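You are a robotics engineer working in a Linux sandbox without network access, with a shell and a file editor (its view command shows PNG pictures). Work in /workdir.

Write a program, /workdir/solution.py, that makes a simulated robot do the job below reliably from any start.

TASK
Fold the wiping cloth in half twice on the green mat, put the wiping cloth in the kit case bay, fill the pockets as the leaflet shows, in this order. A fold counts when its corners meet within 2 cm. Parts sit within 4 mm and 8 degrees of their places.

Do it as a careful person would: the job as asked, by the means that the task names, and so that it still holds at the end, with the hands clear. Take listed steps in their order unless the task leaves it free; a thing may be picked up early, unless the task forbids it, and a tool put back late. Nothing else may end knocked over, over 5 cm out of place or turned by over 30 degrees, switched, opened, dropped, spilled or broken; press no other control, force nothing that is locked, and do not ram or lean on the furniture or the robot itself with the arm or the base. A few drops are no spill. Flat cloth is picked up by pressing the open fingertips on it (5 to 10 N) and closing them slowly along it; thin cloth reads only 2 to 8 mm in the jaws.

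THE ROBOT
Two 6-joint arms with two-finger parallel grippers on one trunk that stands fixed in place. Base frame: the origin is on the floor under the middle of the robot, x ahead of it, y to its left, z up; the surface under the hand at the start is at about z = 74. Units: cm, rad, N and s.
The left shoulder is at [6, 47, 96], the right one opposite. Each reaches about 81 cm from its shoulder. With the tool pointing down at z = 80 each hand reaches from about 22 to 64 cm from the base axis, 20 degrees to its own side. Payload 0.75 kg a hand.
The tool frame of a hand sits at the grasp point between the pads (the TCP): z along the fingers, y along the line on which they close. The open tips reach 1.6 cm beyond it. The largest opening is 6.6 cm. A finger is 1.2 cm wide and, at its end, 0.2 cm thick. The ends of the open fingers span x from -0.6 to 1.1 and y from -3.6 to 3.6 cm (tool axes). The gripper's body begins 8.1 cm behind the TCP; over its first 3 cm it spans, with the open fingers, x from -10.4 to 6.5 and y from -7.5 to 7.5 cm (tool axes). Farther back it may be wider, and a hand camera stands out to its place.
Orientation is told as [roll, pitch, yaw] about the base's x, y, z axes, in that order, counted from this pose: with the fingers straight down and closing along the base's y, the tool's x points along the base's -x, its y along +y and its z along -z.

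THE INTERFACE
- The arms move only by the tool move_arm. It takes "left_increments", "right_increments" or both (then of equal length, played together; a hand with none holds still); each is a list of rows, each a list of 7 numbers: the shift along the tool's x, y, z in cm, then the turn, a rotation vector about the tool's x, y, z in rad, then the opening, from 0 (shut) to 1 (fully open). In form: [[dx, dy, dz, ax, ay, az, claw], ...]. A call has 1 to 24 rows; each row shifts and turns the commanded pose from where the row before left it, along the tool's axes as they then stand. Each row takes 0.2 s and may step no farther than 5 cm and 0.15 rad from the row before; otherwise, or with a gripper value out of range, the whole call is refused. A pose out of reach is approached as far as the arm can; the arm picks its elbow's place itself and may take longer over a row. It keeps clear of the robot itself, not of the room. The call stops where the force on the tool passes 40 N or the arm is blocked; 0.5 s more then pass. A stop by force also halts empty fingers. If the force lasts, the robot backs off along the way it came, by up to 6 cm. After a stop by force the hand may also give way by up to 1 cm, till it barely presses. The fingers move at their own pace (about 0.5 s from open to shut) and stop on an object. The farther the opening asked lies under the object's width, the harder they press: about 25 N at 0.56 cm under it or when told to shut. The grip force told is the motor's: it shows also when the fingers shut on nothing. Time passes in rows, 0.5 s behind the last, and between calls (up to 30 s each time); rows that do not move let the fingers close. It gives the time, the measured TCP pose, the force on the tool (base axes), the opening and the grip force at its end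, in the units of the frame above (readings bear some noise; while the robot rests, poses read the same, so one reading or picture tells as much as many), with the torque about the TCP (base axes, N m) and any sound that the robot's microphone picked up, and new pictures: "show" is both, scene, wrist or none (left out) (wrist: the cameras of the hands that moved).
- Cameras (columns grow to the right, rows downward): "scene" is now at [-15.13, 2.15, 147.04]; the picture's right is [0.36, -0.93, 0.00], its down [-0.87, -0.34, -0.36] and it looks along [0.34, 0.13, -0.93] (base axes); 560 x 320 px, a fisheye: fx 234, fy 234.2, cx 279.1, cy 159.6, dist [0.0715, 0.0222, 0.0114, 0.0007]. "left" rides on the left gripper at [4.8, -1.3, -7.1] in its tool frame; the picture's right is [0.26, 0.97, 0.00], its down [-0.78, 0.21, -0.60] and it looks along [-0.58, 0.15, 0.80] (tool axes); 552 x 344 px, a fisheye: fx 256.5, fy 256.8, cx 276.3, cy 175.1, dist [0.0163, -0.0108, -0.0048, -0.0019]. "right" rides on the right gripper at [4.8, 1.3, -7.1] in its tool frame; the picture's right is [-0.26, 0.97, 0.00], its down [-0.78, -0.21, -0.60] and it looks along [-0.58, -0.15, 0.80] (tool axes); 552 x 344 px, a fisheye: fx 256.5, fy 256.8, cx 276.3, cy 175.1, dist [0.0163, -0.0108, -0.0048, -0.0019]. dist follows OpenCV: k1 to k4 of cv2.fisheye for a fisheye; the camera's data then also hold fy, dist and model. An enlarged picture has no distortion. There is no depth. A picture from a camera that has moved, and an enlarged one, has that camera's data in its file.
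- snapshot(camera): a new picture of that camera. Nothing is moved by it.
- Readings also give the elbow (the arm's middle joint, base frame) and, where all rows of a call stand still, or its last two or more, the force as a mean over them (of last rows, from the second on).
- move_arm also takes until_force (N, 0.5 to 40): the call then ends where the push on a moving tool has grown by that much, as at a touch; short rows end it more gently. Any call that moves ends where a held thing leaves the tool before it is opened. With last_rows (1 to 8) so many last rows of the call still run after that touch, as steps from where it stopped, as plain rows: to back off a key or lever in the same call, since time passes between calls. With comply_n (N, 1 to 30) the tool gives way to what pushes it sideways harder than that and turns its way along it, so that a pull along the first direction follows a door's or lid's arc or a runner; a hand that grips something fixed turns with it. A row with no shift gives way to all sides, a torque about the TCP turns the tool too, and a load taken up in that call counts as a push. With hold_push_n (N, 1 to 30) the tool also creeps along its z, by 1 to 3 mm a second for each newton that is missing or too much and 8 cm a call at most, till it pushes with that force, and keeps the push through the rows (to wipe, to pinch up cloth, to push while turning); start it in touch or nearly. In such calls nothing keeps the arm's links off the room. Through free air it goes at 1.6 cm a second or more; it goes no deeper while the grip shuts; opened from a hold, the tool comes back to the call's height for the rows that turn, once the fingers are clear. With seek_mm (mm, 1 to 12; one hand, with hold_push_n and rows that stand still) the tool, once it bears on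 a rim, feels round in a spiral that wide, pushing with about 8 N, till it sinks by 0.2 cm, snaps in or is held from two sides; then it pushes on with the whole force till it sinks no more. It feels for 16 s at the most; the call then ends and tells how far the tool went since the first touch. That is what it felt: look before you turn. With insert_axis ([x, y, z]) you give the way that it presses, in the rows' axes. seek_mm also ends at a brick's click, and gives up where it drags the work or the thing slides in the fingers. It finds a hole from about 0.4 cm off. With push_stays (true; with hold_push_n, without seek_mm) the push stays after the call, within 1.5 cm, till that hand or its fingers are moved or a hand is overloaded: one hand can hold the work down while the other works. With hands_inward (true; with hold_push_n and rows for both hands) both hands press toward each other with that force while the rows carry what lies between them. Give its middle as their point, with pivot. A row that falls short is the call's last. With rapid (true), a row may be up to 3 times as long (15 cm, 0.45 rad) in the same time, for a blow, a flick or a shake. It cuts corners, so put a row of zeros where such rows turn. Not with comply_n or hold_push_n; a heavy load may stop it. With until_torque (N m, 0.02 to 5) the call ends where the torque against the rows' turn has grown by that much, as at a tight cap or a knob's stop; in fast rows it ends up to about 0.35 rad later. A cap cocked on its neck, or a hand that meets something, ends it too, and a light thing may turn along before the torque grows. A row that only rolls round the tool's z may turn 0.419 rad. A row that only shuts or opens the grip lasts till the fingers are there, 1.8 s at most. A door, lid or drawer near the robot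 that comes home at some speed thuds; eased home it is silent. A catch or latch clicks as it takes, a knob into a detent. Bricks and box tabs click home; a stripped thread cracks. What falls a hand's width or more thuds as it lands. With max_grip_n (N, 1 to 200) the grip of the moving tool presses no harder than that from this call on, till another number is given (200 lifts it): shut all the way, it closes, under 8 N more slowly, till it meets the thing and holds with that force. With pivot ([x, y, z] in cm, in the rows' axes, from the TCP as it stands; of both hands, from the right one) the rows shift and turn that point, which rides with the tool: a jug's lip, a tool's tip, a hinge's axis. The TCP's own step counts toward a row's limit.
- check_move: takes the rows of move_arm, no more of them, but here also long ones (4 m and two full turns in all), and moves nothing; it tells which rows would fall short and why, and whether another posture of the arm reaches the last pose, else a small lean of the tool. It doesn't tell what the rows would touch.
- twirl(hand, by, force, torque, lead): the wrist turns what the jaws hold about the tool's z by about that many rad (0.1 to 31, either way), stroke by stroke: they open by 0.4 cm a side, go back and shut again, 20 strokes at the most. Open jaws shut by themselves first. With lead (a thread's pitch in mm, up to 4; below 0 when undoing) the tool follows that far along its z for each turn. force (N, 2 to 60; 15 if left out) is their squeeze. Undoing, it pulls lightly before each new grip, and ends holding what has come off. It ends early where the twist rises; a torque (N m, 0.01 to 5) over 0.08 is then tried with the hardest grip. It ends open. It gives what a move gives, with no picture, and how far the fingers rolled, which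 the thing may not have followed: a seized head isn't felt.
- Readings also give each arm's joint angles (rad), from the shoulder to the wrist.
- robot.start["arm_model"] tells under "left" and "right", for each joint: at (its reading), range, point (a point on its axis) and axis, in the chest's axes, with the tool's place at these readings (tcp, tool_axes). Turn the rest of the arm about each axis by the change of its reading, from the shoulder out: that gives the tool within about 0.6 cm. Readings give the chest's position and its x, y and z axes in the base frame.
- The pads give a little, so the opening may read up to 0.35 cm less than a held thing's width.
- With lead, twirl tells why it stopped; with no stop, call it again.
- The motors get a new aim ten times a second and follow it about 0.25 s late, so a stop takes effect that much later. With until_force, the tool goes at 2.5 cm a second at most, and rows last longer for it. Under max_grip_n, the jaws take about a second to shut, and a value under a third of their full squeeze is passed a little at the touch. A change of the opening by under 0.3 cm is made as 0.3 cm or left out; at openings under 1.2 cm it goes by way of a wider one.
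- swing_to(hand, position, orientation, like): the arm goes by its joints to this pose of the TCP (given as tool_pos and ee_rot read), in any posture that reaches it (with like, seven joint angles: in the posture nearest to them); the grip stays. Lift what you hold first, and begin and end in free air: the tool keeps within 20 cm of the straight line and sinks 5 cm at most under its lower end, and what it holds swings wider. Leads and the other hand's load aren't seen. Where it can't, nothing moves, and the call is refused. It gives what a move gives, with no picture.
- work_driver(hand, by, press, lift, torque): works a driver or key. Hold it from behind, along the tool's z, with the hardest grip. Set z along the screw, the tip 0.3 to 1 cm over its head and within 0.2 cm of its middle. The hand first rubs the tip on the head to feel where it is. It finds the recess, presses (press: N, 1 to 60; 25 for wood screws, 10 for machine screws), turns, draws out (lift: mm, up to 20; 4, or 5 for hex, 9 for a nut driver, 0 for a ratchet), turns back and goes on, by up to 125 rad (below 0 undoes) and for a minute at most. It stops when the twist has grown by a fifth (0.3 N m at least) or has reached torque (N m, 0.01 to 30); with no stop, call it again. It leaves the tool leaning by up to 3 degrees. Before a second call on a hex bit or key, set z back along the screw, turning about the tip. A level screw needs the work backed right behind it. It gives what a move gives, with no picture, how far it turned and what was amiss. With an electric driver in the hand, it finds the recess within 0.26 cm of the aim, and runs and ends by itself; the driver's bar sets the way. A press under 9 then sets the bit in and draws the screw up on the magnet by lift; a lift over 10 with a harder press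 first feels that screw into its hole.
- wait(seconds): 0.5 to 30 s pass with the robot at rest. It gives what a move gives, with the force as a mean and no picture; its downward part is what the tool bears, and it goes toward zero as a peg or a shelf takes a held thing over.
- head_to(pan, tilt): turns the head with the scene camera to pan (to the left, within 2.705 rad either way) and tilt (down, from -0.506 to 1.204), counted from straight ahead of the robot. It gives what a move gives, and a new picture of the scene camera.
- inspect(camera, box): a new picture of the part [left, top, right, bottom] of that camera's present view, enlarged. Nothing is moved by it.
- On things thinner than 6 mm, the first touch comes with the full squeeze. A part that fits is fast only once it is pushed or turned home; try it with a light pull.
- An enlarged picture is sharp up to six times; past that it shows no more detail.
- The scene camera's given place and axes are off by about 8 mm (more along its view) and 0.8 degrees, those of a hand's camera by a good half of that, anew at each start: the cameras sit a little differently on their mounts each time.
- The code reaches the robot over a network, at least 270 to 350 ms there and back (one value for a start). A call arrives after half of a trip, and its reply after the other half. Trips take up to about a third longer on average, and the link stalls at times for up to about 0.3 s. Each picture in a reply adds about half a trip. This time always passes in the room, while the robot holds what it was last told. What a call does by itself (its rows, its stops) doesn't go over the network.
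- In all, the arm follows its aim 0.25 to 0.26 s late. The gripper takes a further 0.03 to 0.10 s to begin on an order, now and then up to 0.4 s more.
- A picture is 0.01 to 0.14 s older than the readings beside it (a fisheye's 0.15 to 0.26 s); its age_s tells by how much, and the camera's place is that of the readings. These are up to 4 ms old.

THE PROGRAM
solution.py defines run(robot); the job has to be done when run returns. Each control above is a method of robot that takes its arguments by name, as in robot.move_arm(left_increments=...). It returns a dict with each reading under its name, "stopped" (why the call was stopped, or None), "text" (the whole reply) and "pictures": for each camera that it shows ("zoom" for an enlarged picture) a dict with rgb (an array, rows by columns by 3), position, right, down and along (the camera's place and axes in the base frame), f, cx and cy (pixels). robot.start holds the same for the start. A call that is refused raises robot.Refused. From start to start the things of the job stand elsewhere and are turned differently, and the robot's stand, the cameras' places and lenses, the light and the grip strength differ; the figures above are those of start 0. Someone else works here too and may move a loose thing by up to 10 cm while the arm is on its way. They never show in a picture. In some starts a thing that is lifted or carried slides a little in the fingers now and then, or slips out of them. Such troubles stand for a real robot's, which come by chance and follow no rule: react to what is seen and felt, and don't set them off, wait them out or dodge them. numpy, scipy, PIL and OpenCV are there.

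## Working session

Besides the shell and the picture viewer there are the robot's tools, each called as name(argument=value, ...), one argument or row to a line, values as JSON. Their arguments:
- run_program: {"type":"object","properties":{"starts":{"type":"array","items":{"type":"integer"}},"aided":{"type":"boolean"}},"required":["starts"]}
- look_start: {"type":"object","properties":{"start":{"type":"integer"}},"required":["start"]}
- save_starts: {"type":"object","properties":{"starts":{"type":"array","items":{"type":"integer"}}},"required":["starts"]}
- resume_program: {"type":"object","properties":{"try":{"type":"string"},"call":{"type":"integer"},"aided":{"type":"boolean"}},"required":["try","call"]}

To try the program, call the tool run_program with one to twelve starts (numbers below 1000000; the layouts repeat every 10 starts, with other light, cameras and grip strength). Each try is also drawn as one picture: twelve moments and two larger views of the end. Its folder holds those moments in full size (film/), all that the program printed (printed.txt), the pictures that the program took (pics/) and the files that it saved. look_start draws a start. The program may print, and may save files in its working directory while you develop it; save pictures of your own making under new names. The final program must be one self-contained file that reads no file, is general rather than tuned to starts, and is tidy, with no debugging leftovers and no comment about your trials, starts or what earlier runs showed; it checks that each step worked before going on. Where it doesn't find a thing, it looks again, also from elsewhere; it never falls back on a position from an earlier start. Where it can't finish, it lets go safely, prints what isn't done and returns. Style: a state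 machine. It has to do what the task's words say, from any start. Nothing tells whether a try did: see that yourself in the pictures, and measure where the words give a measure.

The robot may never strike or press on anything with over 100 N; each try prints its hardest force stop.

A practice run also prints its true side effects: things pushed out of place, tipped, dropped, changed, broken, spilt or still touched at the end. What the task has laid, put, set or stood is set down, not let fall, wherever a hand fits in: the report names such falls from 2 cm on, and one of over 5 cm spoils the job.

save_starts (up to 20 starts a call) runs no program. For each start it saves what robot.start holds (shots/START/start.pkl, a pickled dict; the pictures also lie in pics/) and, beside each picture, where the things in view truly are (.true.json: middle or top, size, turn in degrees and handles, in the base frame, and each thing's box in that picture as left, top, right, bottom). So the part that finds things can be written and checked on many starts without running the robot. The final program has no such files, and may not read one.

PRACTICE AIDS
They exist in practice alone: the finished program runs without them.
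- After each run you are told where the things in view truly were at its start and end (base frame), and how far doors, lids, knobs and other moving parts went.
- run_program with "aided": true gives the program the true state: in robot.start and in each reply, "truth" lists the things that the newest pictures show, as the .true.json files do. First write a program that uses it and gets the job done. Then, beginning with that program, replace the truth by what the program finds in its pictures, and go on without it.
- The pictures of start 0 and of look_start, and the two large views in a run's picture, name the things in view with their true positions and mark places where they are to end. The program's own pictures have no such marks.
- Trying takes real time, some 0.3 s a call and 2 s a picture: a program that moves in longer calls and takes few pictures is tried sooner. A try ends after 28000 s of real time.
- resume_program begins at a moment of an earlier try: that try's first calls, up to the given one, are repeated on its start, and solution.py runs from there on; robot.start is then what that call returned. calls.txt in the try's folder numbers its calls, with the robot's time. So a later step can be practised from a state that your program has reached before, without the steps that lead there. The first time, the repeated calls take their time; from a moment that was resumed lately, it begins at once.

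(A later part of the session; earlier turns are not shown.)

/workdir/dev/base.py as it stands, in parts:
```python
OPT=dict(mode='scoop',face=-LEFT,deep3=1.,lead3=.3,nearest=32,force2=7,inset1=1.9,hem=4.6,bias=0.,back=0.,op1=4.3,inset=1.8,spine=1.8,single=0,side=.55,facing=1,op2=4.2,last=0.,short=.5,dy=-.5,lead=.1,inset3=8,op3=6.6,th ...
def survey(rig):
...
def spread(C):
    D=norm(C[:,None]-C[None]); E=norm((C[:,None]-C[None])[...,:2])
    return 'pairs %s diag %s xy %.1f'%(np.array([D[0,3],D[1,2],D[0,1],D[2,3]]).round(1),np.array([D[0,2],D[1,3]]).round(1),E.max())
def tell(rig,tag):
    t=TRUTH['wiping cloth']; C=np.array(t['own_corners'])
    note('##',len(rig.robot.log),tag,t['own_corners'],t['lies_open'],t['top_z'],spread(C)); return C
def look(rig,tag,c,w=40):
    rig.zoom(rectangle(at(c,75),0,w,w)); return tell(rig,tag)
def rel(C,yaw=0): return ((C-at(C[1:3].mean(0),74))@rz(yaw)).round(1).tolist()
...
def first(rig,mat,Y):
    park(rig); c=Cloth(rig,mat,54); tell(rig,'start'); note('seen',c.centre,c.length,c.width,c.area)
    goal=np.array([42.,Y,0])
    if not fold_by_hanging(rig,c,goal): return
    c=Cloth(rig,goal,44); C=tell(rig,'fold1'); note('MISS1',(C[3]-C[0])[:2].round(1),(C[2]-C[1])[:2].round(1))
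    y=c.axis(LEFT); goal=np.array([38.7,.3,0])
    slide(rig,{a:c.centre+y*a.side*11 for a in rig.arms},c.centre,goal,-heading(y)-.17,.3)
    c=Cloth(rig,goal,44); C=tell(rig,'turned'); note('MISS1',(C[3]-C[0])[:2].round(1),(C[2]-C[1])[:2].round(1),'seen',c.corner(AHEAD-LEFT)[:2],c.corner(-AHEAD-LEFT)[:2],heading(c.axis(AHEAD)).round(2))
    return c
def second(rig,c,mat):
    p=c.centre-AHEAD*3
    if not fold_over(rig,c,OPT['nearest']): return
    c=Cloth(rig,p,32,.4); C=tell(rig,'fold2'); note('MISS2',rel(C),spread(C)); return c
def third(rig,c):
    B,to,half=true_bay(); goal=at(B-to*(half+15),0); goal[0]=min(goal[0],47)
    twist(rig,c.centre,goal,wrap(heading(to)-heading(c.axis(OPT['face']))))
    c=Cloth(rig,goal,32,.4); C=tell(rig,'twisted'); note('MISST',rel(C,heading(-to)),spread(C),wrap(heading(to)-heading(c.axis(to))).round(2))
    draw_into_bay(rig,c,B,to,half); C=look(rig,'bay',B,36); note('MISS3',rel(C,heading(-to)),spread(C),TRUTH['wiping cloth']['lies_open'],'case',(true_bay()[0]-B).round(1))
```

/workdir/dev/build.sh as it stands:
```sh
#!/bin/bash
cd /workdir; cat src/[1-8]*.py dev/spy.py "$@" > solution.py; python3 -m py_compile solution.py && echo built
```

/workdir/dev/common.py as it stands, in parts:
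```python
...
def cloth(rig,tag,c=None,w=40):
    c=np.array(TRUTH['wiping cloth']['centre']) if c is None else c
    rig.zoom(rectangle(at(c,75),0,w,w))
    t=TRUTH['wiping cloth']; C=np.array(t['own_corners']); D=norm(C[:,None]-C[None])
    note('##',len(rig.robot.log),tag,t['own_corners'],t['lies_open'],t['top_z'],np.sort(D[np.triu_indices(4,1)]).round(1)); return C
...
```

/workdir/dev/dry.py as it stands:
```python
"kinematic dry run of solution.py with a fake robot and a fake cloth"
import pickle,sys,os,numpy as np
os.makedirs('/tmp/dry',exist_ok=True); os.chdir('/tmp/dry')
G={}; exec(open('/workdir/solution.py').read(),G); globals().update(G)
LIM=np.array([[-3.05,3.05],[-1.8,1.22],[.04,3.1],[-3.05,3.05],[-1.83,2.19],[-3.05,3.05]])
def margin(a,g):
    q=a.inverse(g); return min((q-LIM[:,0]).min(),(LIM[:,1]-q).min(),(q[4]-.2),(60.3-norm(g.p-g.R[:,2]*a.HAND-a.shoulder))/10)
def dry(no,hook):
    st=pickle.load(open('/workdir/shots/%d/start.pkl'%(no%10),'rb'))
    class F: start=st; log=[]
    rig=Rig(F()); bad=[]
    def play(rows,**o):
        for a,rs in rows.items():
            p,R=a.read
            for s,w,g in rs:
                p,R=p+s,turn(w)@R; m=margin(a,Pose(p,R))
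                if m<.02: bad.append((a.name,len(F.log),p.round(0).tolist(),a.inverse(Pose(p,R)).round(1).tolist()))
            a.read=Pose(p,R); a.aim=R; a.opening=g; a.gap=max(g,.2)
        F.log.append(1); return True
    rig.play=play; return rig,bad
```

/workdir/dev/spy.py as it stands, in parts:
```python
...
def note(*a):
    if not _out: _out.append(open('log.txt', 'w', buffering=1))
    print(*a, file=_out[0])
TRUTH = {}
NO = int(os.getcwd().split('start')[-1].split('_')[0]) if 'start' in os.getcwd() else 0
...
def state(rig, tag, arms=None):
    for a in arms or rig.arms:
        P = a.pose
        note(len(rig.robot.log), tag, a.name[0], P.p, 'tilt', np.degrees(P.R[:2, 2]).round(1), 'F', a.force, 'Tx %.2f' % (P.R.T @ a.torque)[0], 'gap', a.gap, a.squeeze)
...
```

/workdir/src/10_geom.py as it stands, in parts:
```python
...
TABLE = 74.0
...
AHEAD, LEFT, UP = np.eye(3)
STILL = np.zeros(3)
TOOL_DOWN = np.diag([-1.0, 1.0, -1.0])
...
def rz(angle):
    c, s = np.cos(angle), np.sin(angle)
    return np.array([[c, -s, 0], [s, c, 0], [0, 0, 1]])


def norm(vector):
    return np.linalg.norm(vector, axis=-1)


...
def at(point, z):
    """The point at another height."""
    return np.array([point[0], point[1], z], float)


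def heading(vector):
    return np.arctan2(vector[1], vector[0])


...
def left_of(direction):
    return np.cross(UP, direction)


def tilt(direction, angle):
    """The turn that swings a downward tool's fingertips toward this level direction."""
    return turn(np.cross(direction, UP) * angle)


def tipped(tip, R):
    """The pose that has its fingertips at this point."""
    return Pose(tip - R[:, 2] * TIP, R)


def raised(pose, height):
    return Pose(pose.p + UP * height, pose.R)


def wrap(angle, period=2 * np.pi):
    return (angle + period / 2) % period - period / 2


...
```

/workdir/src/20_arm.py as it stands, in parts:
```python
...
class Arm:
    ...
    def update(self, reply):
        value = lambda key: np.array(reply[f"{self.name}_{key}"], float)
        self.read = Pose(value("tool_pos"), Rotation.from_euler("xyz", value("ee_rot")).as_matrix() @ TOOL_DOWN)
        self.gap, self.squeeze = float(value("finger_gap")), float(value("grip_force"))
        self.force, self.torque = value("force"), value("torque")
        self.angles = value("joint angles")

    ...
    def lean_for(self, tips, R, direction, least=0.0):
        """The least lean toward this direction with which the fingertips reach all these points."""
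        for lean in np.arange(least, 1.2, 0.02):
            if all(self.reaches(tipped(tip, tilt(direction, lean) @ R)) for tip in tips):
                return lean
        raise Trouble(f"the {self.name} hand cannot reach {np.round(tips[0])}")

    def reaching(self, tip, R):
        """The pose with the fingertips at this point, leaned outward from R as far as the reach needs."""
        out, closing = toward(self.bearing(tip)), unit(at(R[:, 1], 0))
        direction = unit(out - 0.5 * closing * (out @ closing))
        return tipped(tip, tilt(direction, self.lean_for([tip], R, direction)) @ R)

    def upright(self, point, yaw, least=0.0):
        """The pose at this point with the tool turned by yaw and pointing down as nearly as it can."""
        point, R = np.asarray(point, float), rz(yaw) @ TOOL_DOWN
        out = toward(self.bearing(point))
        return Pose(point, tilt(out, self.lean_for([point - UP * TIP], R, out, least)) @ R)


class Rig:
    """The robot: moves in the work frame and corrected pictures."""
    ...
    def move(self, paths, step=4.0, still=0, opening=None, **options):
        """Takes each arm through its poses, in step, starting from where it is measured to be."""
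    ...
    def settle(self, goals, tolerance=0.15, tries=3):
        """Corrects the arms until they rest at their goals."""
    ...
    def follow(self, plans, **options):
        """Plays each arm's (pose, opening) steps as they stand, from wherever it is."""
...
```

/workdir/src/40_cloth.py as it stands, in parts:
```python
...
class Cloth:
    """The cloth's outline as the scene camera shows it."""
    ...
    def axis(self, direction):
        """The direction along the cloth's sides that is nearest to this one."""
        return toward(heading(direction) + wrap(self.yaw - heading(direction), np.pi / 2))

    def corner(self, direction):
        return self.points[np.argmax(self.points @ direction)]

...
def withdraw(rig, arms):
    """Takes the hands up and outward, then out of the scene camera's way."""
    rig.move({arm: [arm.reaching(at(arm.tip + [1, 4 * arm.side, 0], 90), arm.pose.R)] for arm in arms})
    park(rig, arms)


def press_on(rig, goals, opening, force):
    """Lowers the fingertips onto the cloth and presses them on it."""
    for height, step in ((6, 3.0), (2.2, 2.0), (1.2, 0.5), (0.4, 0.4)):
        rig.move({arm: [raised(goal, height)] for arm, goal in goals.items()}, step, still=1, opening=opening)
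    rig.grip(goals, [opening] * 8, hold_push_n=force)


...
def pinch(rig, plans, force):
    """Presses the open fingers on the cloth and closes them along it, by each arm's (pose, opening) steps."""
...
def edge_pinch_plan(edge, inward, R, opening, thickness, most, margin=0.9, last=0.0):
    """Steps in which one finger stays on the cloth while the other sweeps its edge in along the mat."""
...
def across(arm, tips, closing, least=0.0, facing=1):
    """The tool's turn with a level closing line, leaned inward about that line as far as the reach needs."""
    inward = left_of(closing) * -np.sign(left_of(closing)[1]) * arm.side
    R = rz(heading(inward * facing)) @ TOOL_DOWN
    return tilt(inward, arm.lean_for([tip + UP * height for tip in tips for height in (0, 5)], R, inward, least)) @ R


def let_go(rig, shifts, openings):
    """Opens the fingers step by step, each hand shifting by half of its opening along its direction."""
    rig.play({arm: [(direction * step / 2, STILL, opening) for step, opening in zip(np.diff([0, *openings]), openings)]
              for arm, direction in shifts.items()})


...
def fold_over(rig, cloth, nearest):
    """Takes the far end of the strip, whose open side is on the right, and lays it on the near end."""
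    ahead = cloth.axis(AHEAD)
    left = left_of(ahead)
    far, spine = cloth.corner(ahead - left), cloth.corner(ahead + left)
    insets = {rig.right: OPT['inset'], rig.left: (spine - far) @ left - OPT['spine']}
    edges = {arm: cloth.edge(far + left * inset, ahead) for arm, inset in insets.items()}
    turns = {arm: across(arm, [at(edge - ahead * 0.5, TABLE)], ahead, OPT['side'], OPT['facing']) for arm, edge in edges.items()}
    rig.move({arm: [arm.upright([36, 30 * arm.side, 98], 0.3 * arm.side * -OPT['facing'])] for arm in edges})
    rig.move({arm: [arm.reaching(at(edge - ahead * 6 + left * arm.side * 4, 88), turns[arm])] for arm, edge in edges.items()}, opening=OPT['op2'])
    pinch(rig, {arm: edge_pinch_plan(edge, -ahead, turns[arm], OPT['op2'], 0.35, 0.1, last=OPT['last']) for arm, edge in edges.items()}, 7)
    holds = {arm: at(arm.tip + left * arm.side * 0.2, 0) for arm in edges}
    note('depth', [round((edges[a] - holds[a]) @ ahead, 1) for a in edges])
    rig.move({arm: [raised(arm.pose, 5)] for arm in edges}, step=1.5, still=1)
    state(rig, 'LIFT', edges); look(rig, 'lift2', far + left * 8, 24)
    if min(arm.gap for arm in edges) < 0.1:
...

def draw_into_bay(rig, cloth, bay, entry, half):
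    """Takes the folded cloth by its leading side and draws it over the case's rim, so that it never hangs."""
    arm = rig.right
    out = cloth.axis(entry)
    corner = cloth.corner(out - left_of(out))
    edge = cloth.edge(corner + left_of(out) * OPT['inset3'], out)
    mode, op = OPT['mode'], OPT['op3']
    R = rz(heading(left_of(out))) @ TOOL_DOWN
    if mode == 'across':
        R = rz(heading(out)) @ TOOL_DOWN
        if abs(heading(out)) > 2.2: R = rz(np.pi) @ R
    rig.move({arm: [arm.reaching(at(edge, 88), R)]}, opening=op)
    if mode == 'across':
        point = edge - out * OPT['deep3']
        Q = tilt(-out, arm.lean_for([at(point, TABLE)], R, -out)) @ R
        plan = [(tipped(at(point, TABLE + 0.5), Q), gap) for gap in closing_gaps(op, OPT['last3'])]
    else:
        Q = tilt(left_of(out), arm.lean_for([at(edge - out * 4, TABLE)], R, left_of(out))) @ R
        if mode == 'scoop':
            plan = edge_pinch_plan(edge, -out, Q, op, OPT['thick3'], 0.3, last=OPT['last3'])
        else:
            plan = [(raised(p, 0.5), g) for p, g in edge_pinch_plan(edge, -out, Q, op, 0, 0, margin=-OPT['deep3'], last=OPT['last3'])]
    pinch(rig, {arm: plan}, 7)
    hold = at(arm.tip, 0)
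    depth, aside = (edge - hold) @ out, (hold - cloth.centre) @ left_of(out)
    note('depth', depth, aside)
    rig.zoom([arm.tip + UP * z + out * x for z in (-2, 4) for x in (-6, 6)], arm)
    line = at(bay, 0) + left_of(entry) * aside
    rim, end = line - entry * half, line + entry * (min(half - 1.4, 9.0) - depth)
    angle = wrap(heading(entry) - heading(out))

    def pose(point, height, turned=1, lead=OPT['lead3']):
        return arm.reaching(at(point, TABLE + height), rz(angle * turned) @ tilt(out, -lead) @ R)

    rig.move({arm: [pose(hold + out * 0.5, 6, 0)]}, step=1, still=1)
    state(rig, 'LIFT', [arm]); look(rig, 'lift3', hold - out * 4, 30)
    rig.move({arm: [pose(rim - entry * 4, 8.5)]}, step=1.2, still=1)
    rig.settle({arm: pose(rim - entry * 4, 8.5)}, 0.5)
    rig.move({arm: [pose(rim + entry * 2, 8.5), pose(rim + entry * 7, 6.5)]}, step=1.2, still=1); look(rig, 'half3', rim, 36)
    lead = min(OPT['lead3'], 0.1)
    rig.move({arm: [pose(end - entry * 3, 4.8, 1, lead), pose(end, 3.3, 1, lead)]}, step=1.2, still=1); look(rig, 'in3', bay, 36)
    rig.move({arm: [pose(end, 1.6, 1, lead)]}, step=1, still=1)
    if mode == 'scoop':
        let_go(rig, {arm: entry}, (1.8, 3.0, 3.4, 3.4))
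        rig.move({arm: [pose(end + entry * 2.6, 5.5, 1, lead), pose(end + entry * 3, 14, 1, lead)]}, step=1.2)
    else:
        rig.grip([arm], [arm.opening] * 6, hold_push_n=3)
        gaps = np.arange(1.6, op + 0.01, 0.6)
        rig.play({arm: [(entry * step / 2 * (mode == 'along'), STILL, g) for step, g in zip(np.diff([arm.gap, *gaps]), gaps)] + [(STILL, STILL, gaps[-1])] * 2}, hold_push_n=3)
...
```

```bash
cd /workdir; python3 - <<'E'
s=open('src/40_cloth.py').read()
s=s.replace("""    edges = {arm: cloth.edge(far + left * inset, ahead) for arm, inset in insets.items()}
""","""    if OPT['single']: del insets[rig.left]
    edges = {arm: cloth.edge(far + left * inset, ahead) for arm, inset in insets.items()}
""")
i=s.index('def draw_into_bay')
s=s[:i]+'''def draw_into_bay(rig, cloth, bay, entry, half):
    """Takes the folded cloth by its spine and draws it over the case's rim, so that it never hangs."""
    arm = rig.right
    out = cloth.axis(entry)
    edge = cloth.edge(cloth.centre, out)
    op = OPT['op3']
    R = rz(heading(left_of(out))) @ TOOL_DOWN
    rig.move({arm: [arm.reaching(at(edge, 88), R)]}, opening=op)
    Q = tilt(left_of(out), arm.lean_for([at(edge - out * 4, TABLE)], R, left_of(out))) @ R
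    pinch(rig, {arm: edge_pinch_plan(edge, -out, Q, op, OPT['thick3'], 0.3, last=OPT['last3'])}, 7)
    hold = at(arm.tip, 0)
    depth = (edge - hold) @ out
    note('depth', depth)
    line = at(bay, 0)
    rim, end = line - entry * half, line + entry * (min(half - 1.2, 9.6) - depth)
    angle = wrap(heading(entry) - heading(out))

    def pose(point, height, turned=1, lead=OPT['lead3']):
        return arm.reaching(at(point, TABLE + height), rz(angle * turned) @ tilt(out, -lead) @ R)

    high = OPT['high3']
    rig.move({arm: [pose(hold + out * 1.5, 5, 0, 0.3)]}, step=1, still=1)
    state(rig, 'LIFT', [arm]); look(rig, 'lift3', hold - out * 4, 30)
    lead = min(OPT['lead3'], 0.4)
    if high > 10:
        drop = 16.2 - depth
        rig.move({arm: [pose(hold - out * 4, drop, 0, 0), pose(hold - out * 7, drop + 8, 0, 0)]}, step=1.5, still=1)
        begin = rim + entry * 2
        rig.move({arm: [pose(begin, drop + 8, 1, 0)]}, step=1.5, still=3); look(rig, 'half3', rim, 36)
        rig.move({arm: [pose(begin, drop + 1.5, 1, 0), pose(end - entry * (drop - 2), drop - 2, 1, 0.08), pose(end - entry * drop / 2, drop / 2 + 0.5, 1, 0.28),
                        pose(end - entry * 2, 3.2, 1, lead)]}, step=1.2, still=1); look(rig, 'in3', bay, 36)
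    else:
        rig.move({arm: [pose(rim - entry * 4, high)]}, step=1.2, still=1)
        rig.settle({arm: pose(rim - entry * 4, high)}, 0.5)
        rig.move({arm: [pose(rim + entry * 2, high), pose(rim + entry * 7, high - 1)]}, step=1.2, still=1); look(rig, 'half3', rim, 36)
        rig.move({arm: [pose(end - entry * 3, 4.3, 1, lead), pose(end, 3.0, 1, lead)]}, step=1.2, still=1); look(rig, 'in3', bay, 36)
    rig.move({arm: [pose(end, 1.6, 1, lead)]}, step=1, still=1)
    let_go(rig, {arm: entry}, (1.8, 3.0, 3.4, 3.4))
    rig.move({arm: [pose(end + entry * 2.6, 5.5, 1, lead), pose(end + entry * 3, 14, 1, lead)]}, step=1.2)
    rig.move({arm: [arm.upright([25, -55, 102], 0)]})
'''
open('src/40_cloth.py','w').write(s)
E
cat > dev/f1.py <<'E'
def post(rig,c,order):
    L,R=rig.arms; x=c.axis(AHEAD); y=left_of(x)
    def where():
        C=np.array(TRUTH['wiping cloth']['own_corners']); return at(C[0],0)
    def touch(P,moves,force):
        Q={a:across(a,[at(p,TABLE)],x,.55,1) for a,p in P.items()}
        rig.move({a:[a.upright([36,30*a.side,98],-.3*a.side),tipped(at(p+y*a.side*3,86),Q[a])] for a,p in P.items()},opening=0)
        press_on(rig,{a:tipped(at(p,TABLE+.5),Q[a]) for a,p in P.items()},0,force)
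        rig.follow({a:[(tipped(at(p+moves[a]*t,TABLE+.5),Q[a]),0) for t in np.linspace(0,1,10)] for a,p in P.items()},hold_push_n=force)
        rig.move({a:[raised(a.pose,9)] for a in P},step=2); withdraw(rig,P)
    for k in order:
        o=where()
        if norm(o-c.corner(-x-y))>5: return c
        if k=='S': touch({R:o+y*1.8+x*1.0,L:o+y*13+x*1.0},{R:-y*1.0,L:y*1.0},3)
        if k=='I': touch({R:o+y*1.8+x*4.5,L:o+y*11.5+x*8},{R:-x*6.5,L:STILL},2)
        if k=='P':
            Q=rz(0)@TOOL_DOWN; rig.move({R:[R.upright(at(o,90),0)]},opening=3.4)
            for d in (2.4,8.5,12):
                p=at(o+y*d+x*.6,TABLE+.5); g=tipped(p,tilt(x,R.lean_for([p],Q,x))@Q) if d<5 else R.reaching(p,Q)
                press_on(rig,{R:g},3.4,4); rig.move({R:[raised(R.pose,7)]},step=2)
            withdraw(rig,[R])
        c=Cloth(rig,c.centre,32,.4); C=tell(rig,'post'+k); note('MISSP',k,rel(C),spread(C))
    return c
def main(robot):
    rig=Rig(robot); mat=survey(rig); v=NO//10%100; Y=[7,2,2,3,3,2,3,4.5,2,2][NO%10]
    F=[dict(op2=3.8,hem=3.2),dict(single=1,inset=5,op2=4.6,hem=3.6,side=.2),dict(single=1,inset=8,op2=4.6,hem=3.6,side=.2),dict(inset=4,op2=4.2,hem=3.4)][v%4]
    T=[dict(op3=4.5,high3=6.8,lead3=.3),dict(op3=4.5,high3=6.8,lead3=.65),dict(op3=6.6,high3=6.8,lead3=.65),dict(op3=4.5,high3=20,lead3=.3)][(v+v//4)%4]
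    var=dict(F,**T); OPT.update(var,face=AHEAD,thick3=.5,nearest=33.5); order=['SI','IP','PS'][v//4%3]; note('VAR',var,order)
    c=first(rig,mat,Y); c=c and second(rig,c,mat); c=c and post(rig,c,order); c and third(rig,c)
E
dev/build.sh dev/base.py dev/f1.py; cut -c1-220 runs/029_start12/log.txt | tail -8; python3 /tmp/k.py 0 1 2 3 2>&1 | cut -c1-200 | head -50
```

```text
built
mat [48.3  -0.04  0.48] 0.4691666666666667 0.79 rise -0.05060510943750581 dq [ 0.72  0.04 -0.33 -1.28  2.13  2.83] [ 1.28 -0.3   0.67 -3.03 -1.8  -5.43]
VAR {'op2': 3.8, 'hem': 4.2, 'mode': 'scoop', 'inset3': 5}
## 23 start [[28.0, 17.2, 74.1], [31.8, -14.9, 74.1], [63.9, -11.6, 74.1], [60.1, 20.4, 74.1]] 1.0 74.3 pairs [32.3 32.3 32.3 32.2] diag [46.  45.2] xy 46.0
seen [46.02  2.46  0.  ] 33.65953063964844 33.11288833618164 1032.6599999999999
30 LIFT l [43.09 17.25 80.1 ] tilt [-2.1  1.7] F [ 0.4 -1.2 -3.2] Tx -0.09 gap 0.3 2.8
30 LIFT r [ 46.63 -11.92  79.6 ] tilt [-2.3 -2. ] F [-1.6 -0.5 -2.3] Tx 0.07 gap 0.0 17.9
wall 134.58414912223816
0 20 g>", line 797, in second File "<string>", line 632, in fold_over File "<string>", line 566, in across File "<string>", line 224, in lean_for Trouble: the right hand cannot reach [54. 0. 74.]
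1 21 g>", line 797, in second File "<string>", line 632, in fold_over File "<string>", line 566, in across File "<string>", line 224, in lean_for Trouble: the right hand cannot reach [54. 0. 74.]
2 22 g>", line 797, in second File "<string>", line 632, in fold_over File "<string>", line 566, in across File "<string>", line 224, in lean_for Trouble: the right hand cannot reach [54. 0. 74.]
3 23 g>", line 797, in second File "<string>", line 632, in fold_over File "<string>", line 566, in across File "<string>", line 224, in lean_for Trouble: the right hand cannot reach [54. 0. 74.]
4 24 g>", line 797, in second File "<string>", line 632, in fold_over File "<string>", line 566, in across File "<string>", line 224, in lean_for Trouble: the right hand cannot reach [54. 0. 74.]
5 25 g>", line 797, in second File "<string>", line 632, in fold_over File "<string>", line 566, in across File "<string>", line 224, in lean_for Trouble: the right hand cannot reach [54. 0. 74.]
6 26 g>", line 797, in second File "<string>", line 632, in fold_over File "<string>", line 566, in across File "<string>", line 224, in lean_for Trouble: the right hand cannot reach [54. 0. 74.]
7 27 g>", line 797, in second File "<string>", line 632, in fold_over File "<string>", line 566, in across File "<string>", line 224, in lean_for Trouble: the right hand cannot reach [54. 0. 74.]
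8 28 g>", line 797, in second File "<string>", line 632, in fold_over File "<string>", line 566, in across File "<string>", line 224, in lean_for Trouble: the right hand cannot reach [54. 0. 74.]
9 29 g>", line 797, in second File "<string>", line 632, in fold_over File "<string>", line 566, in across File "<string>", line 224, in lean_for Trouble: the right hand cannot reach [54. 0. 74.]
```

```bash
cd /workdir; sed -i "s/goal=np.array(\[38.7,.3,0\])/goal=np.array([38.7,-2.2 if OPT['single'] else .3,0])/" dev/base.py; sed -i 's/inset=8,op2=4.6/inset=7.5,op2=4.6/' dev/f1.py; dev/build.sh dev/base.py dev/f1.py;  python3 /tmp/k.py 0 1 2 3 4 8 2>&1 | cut -c1-200 | head -30
```

```text
built
```

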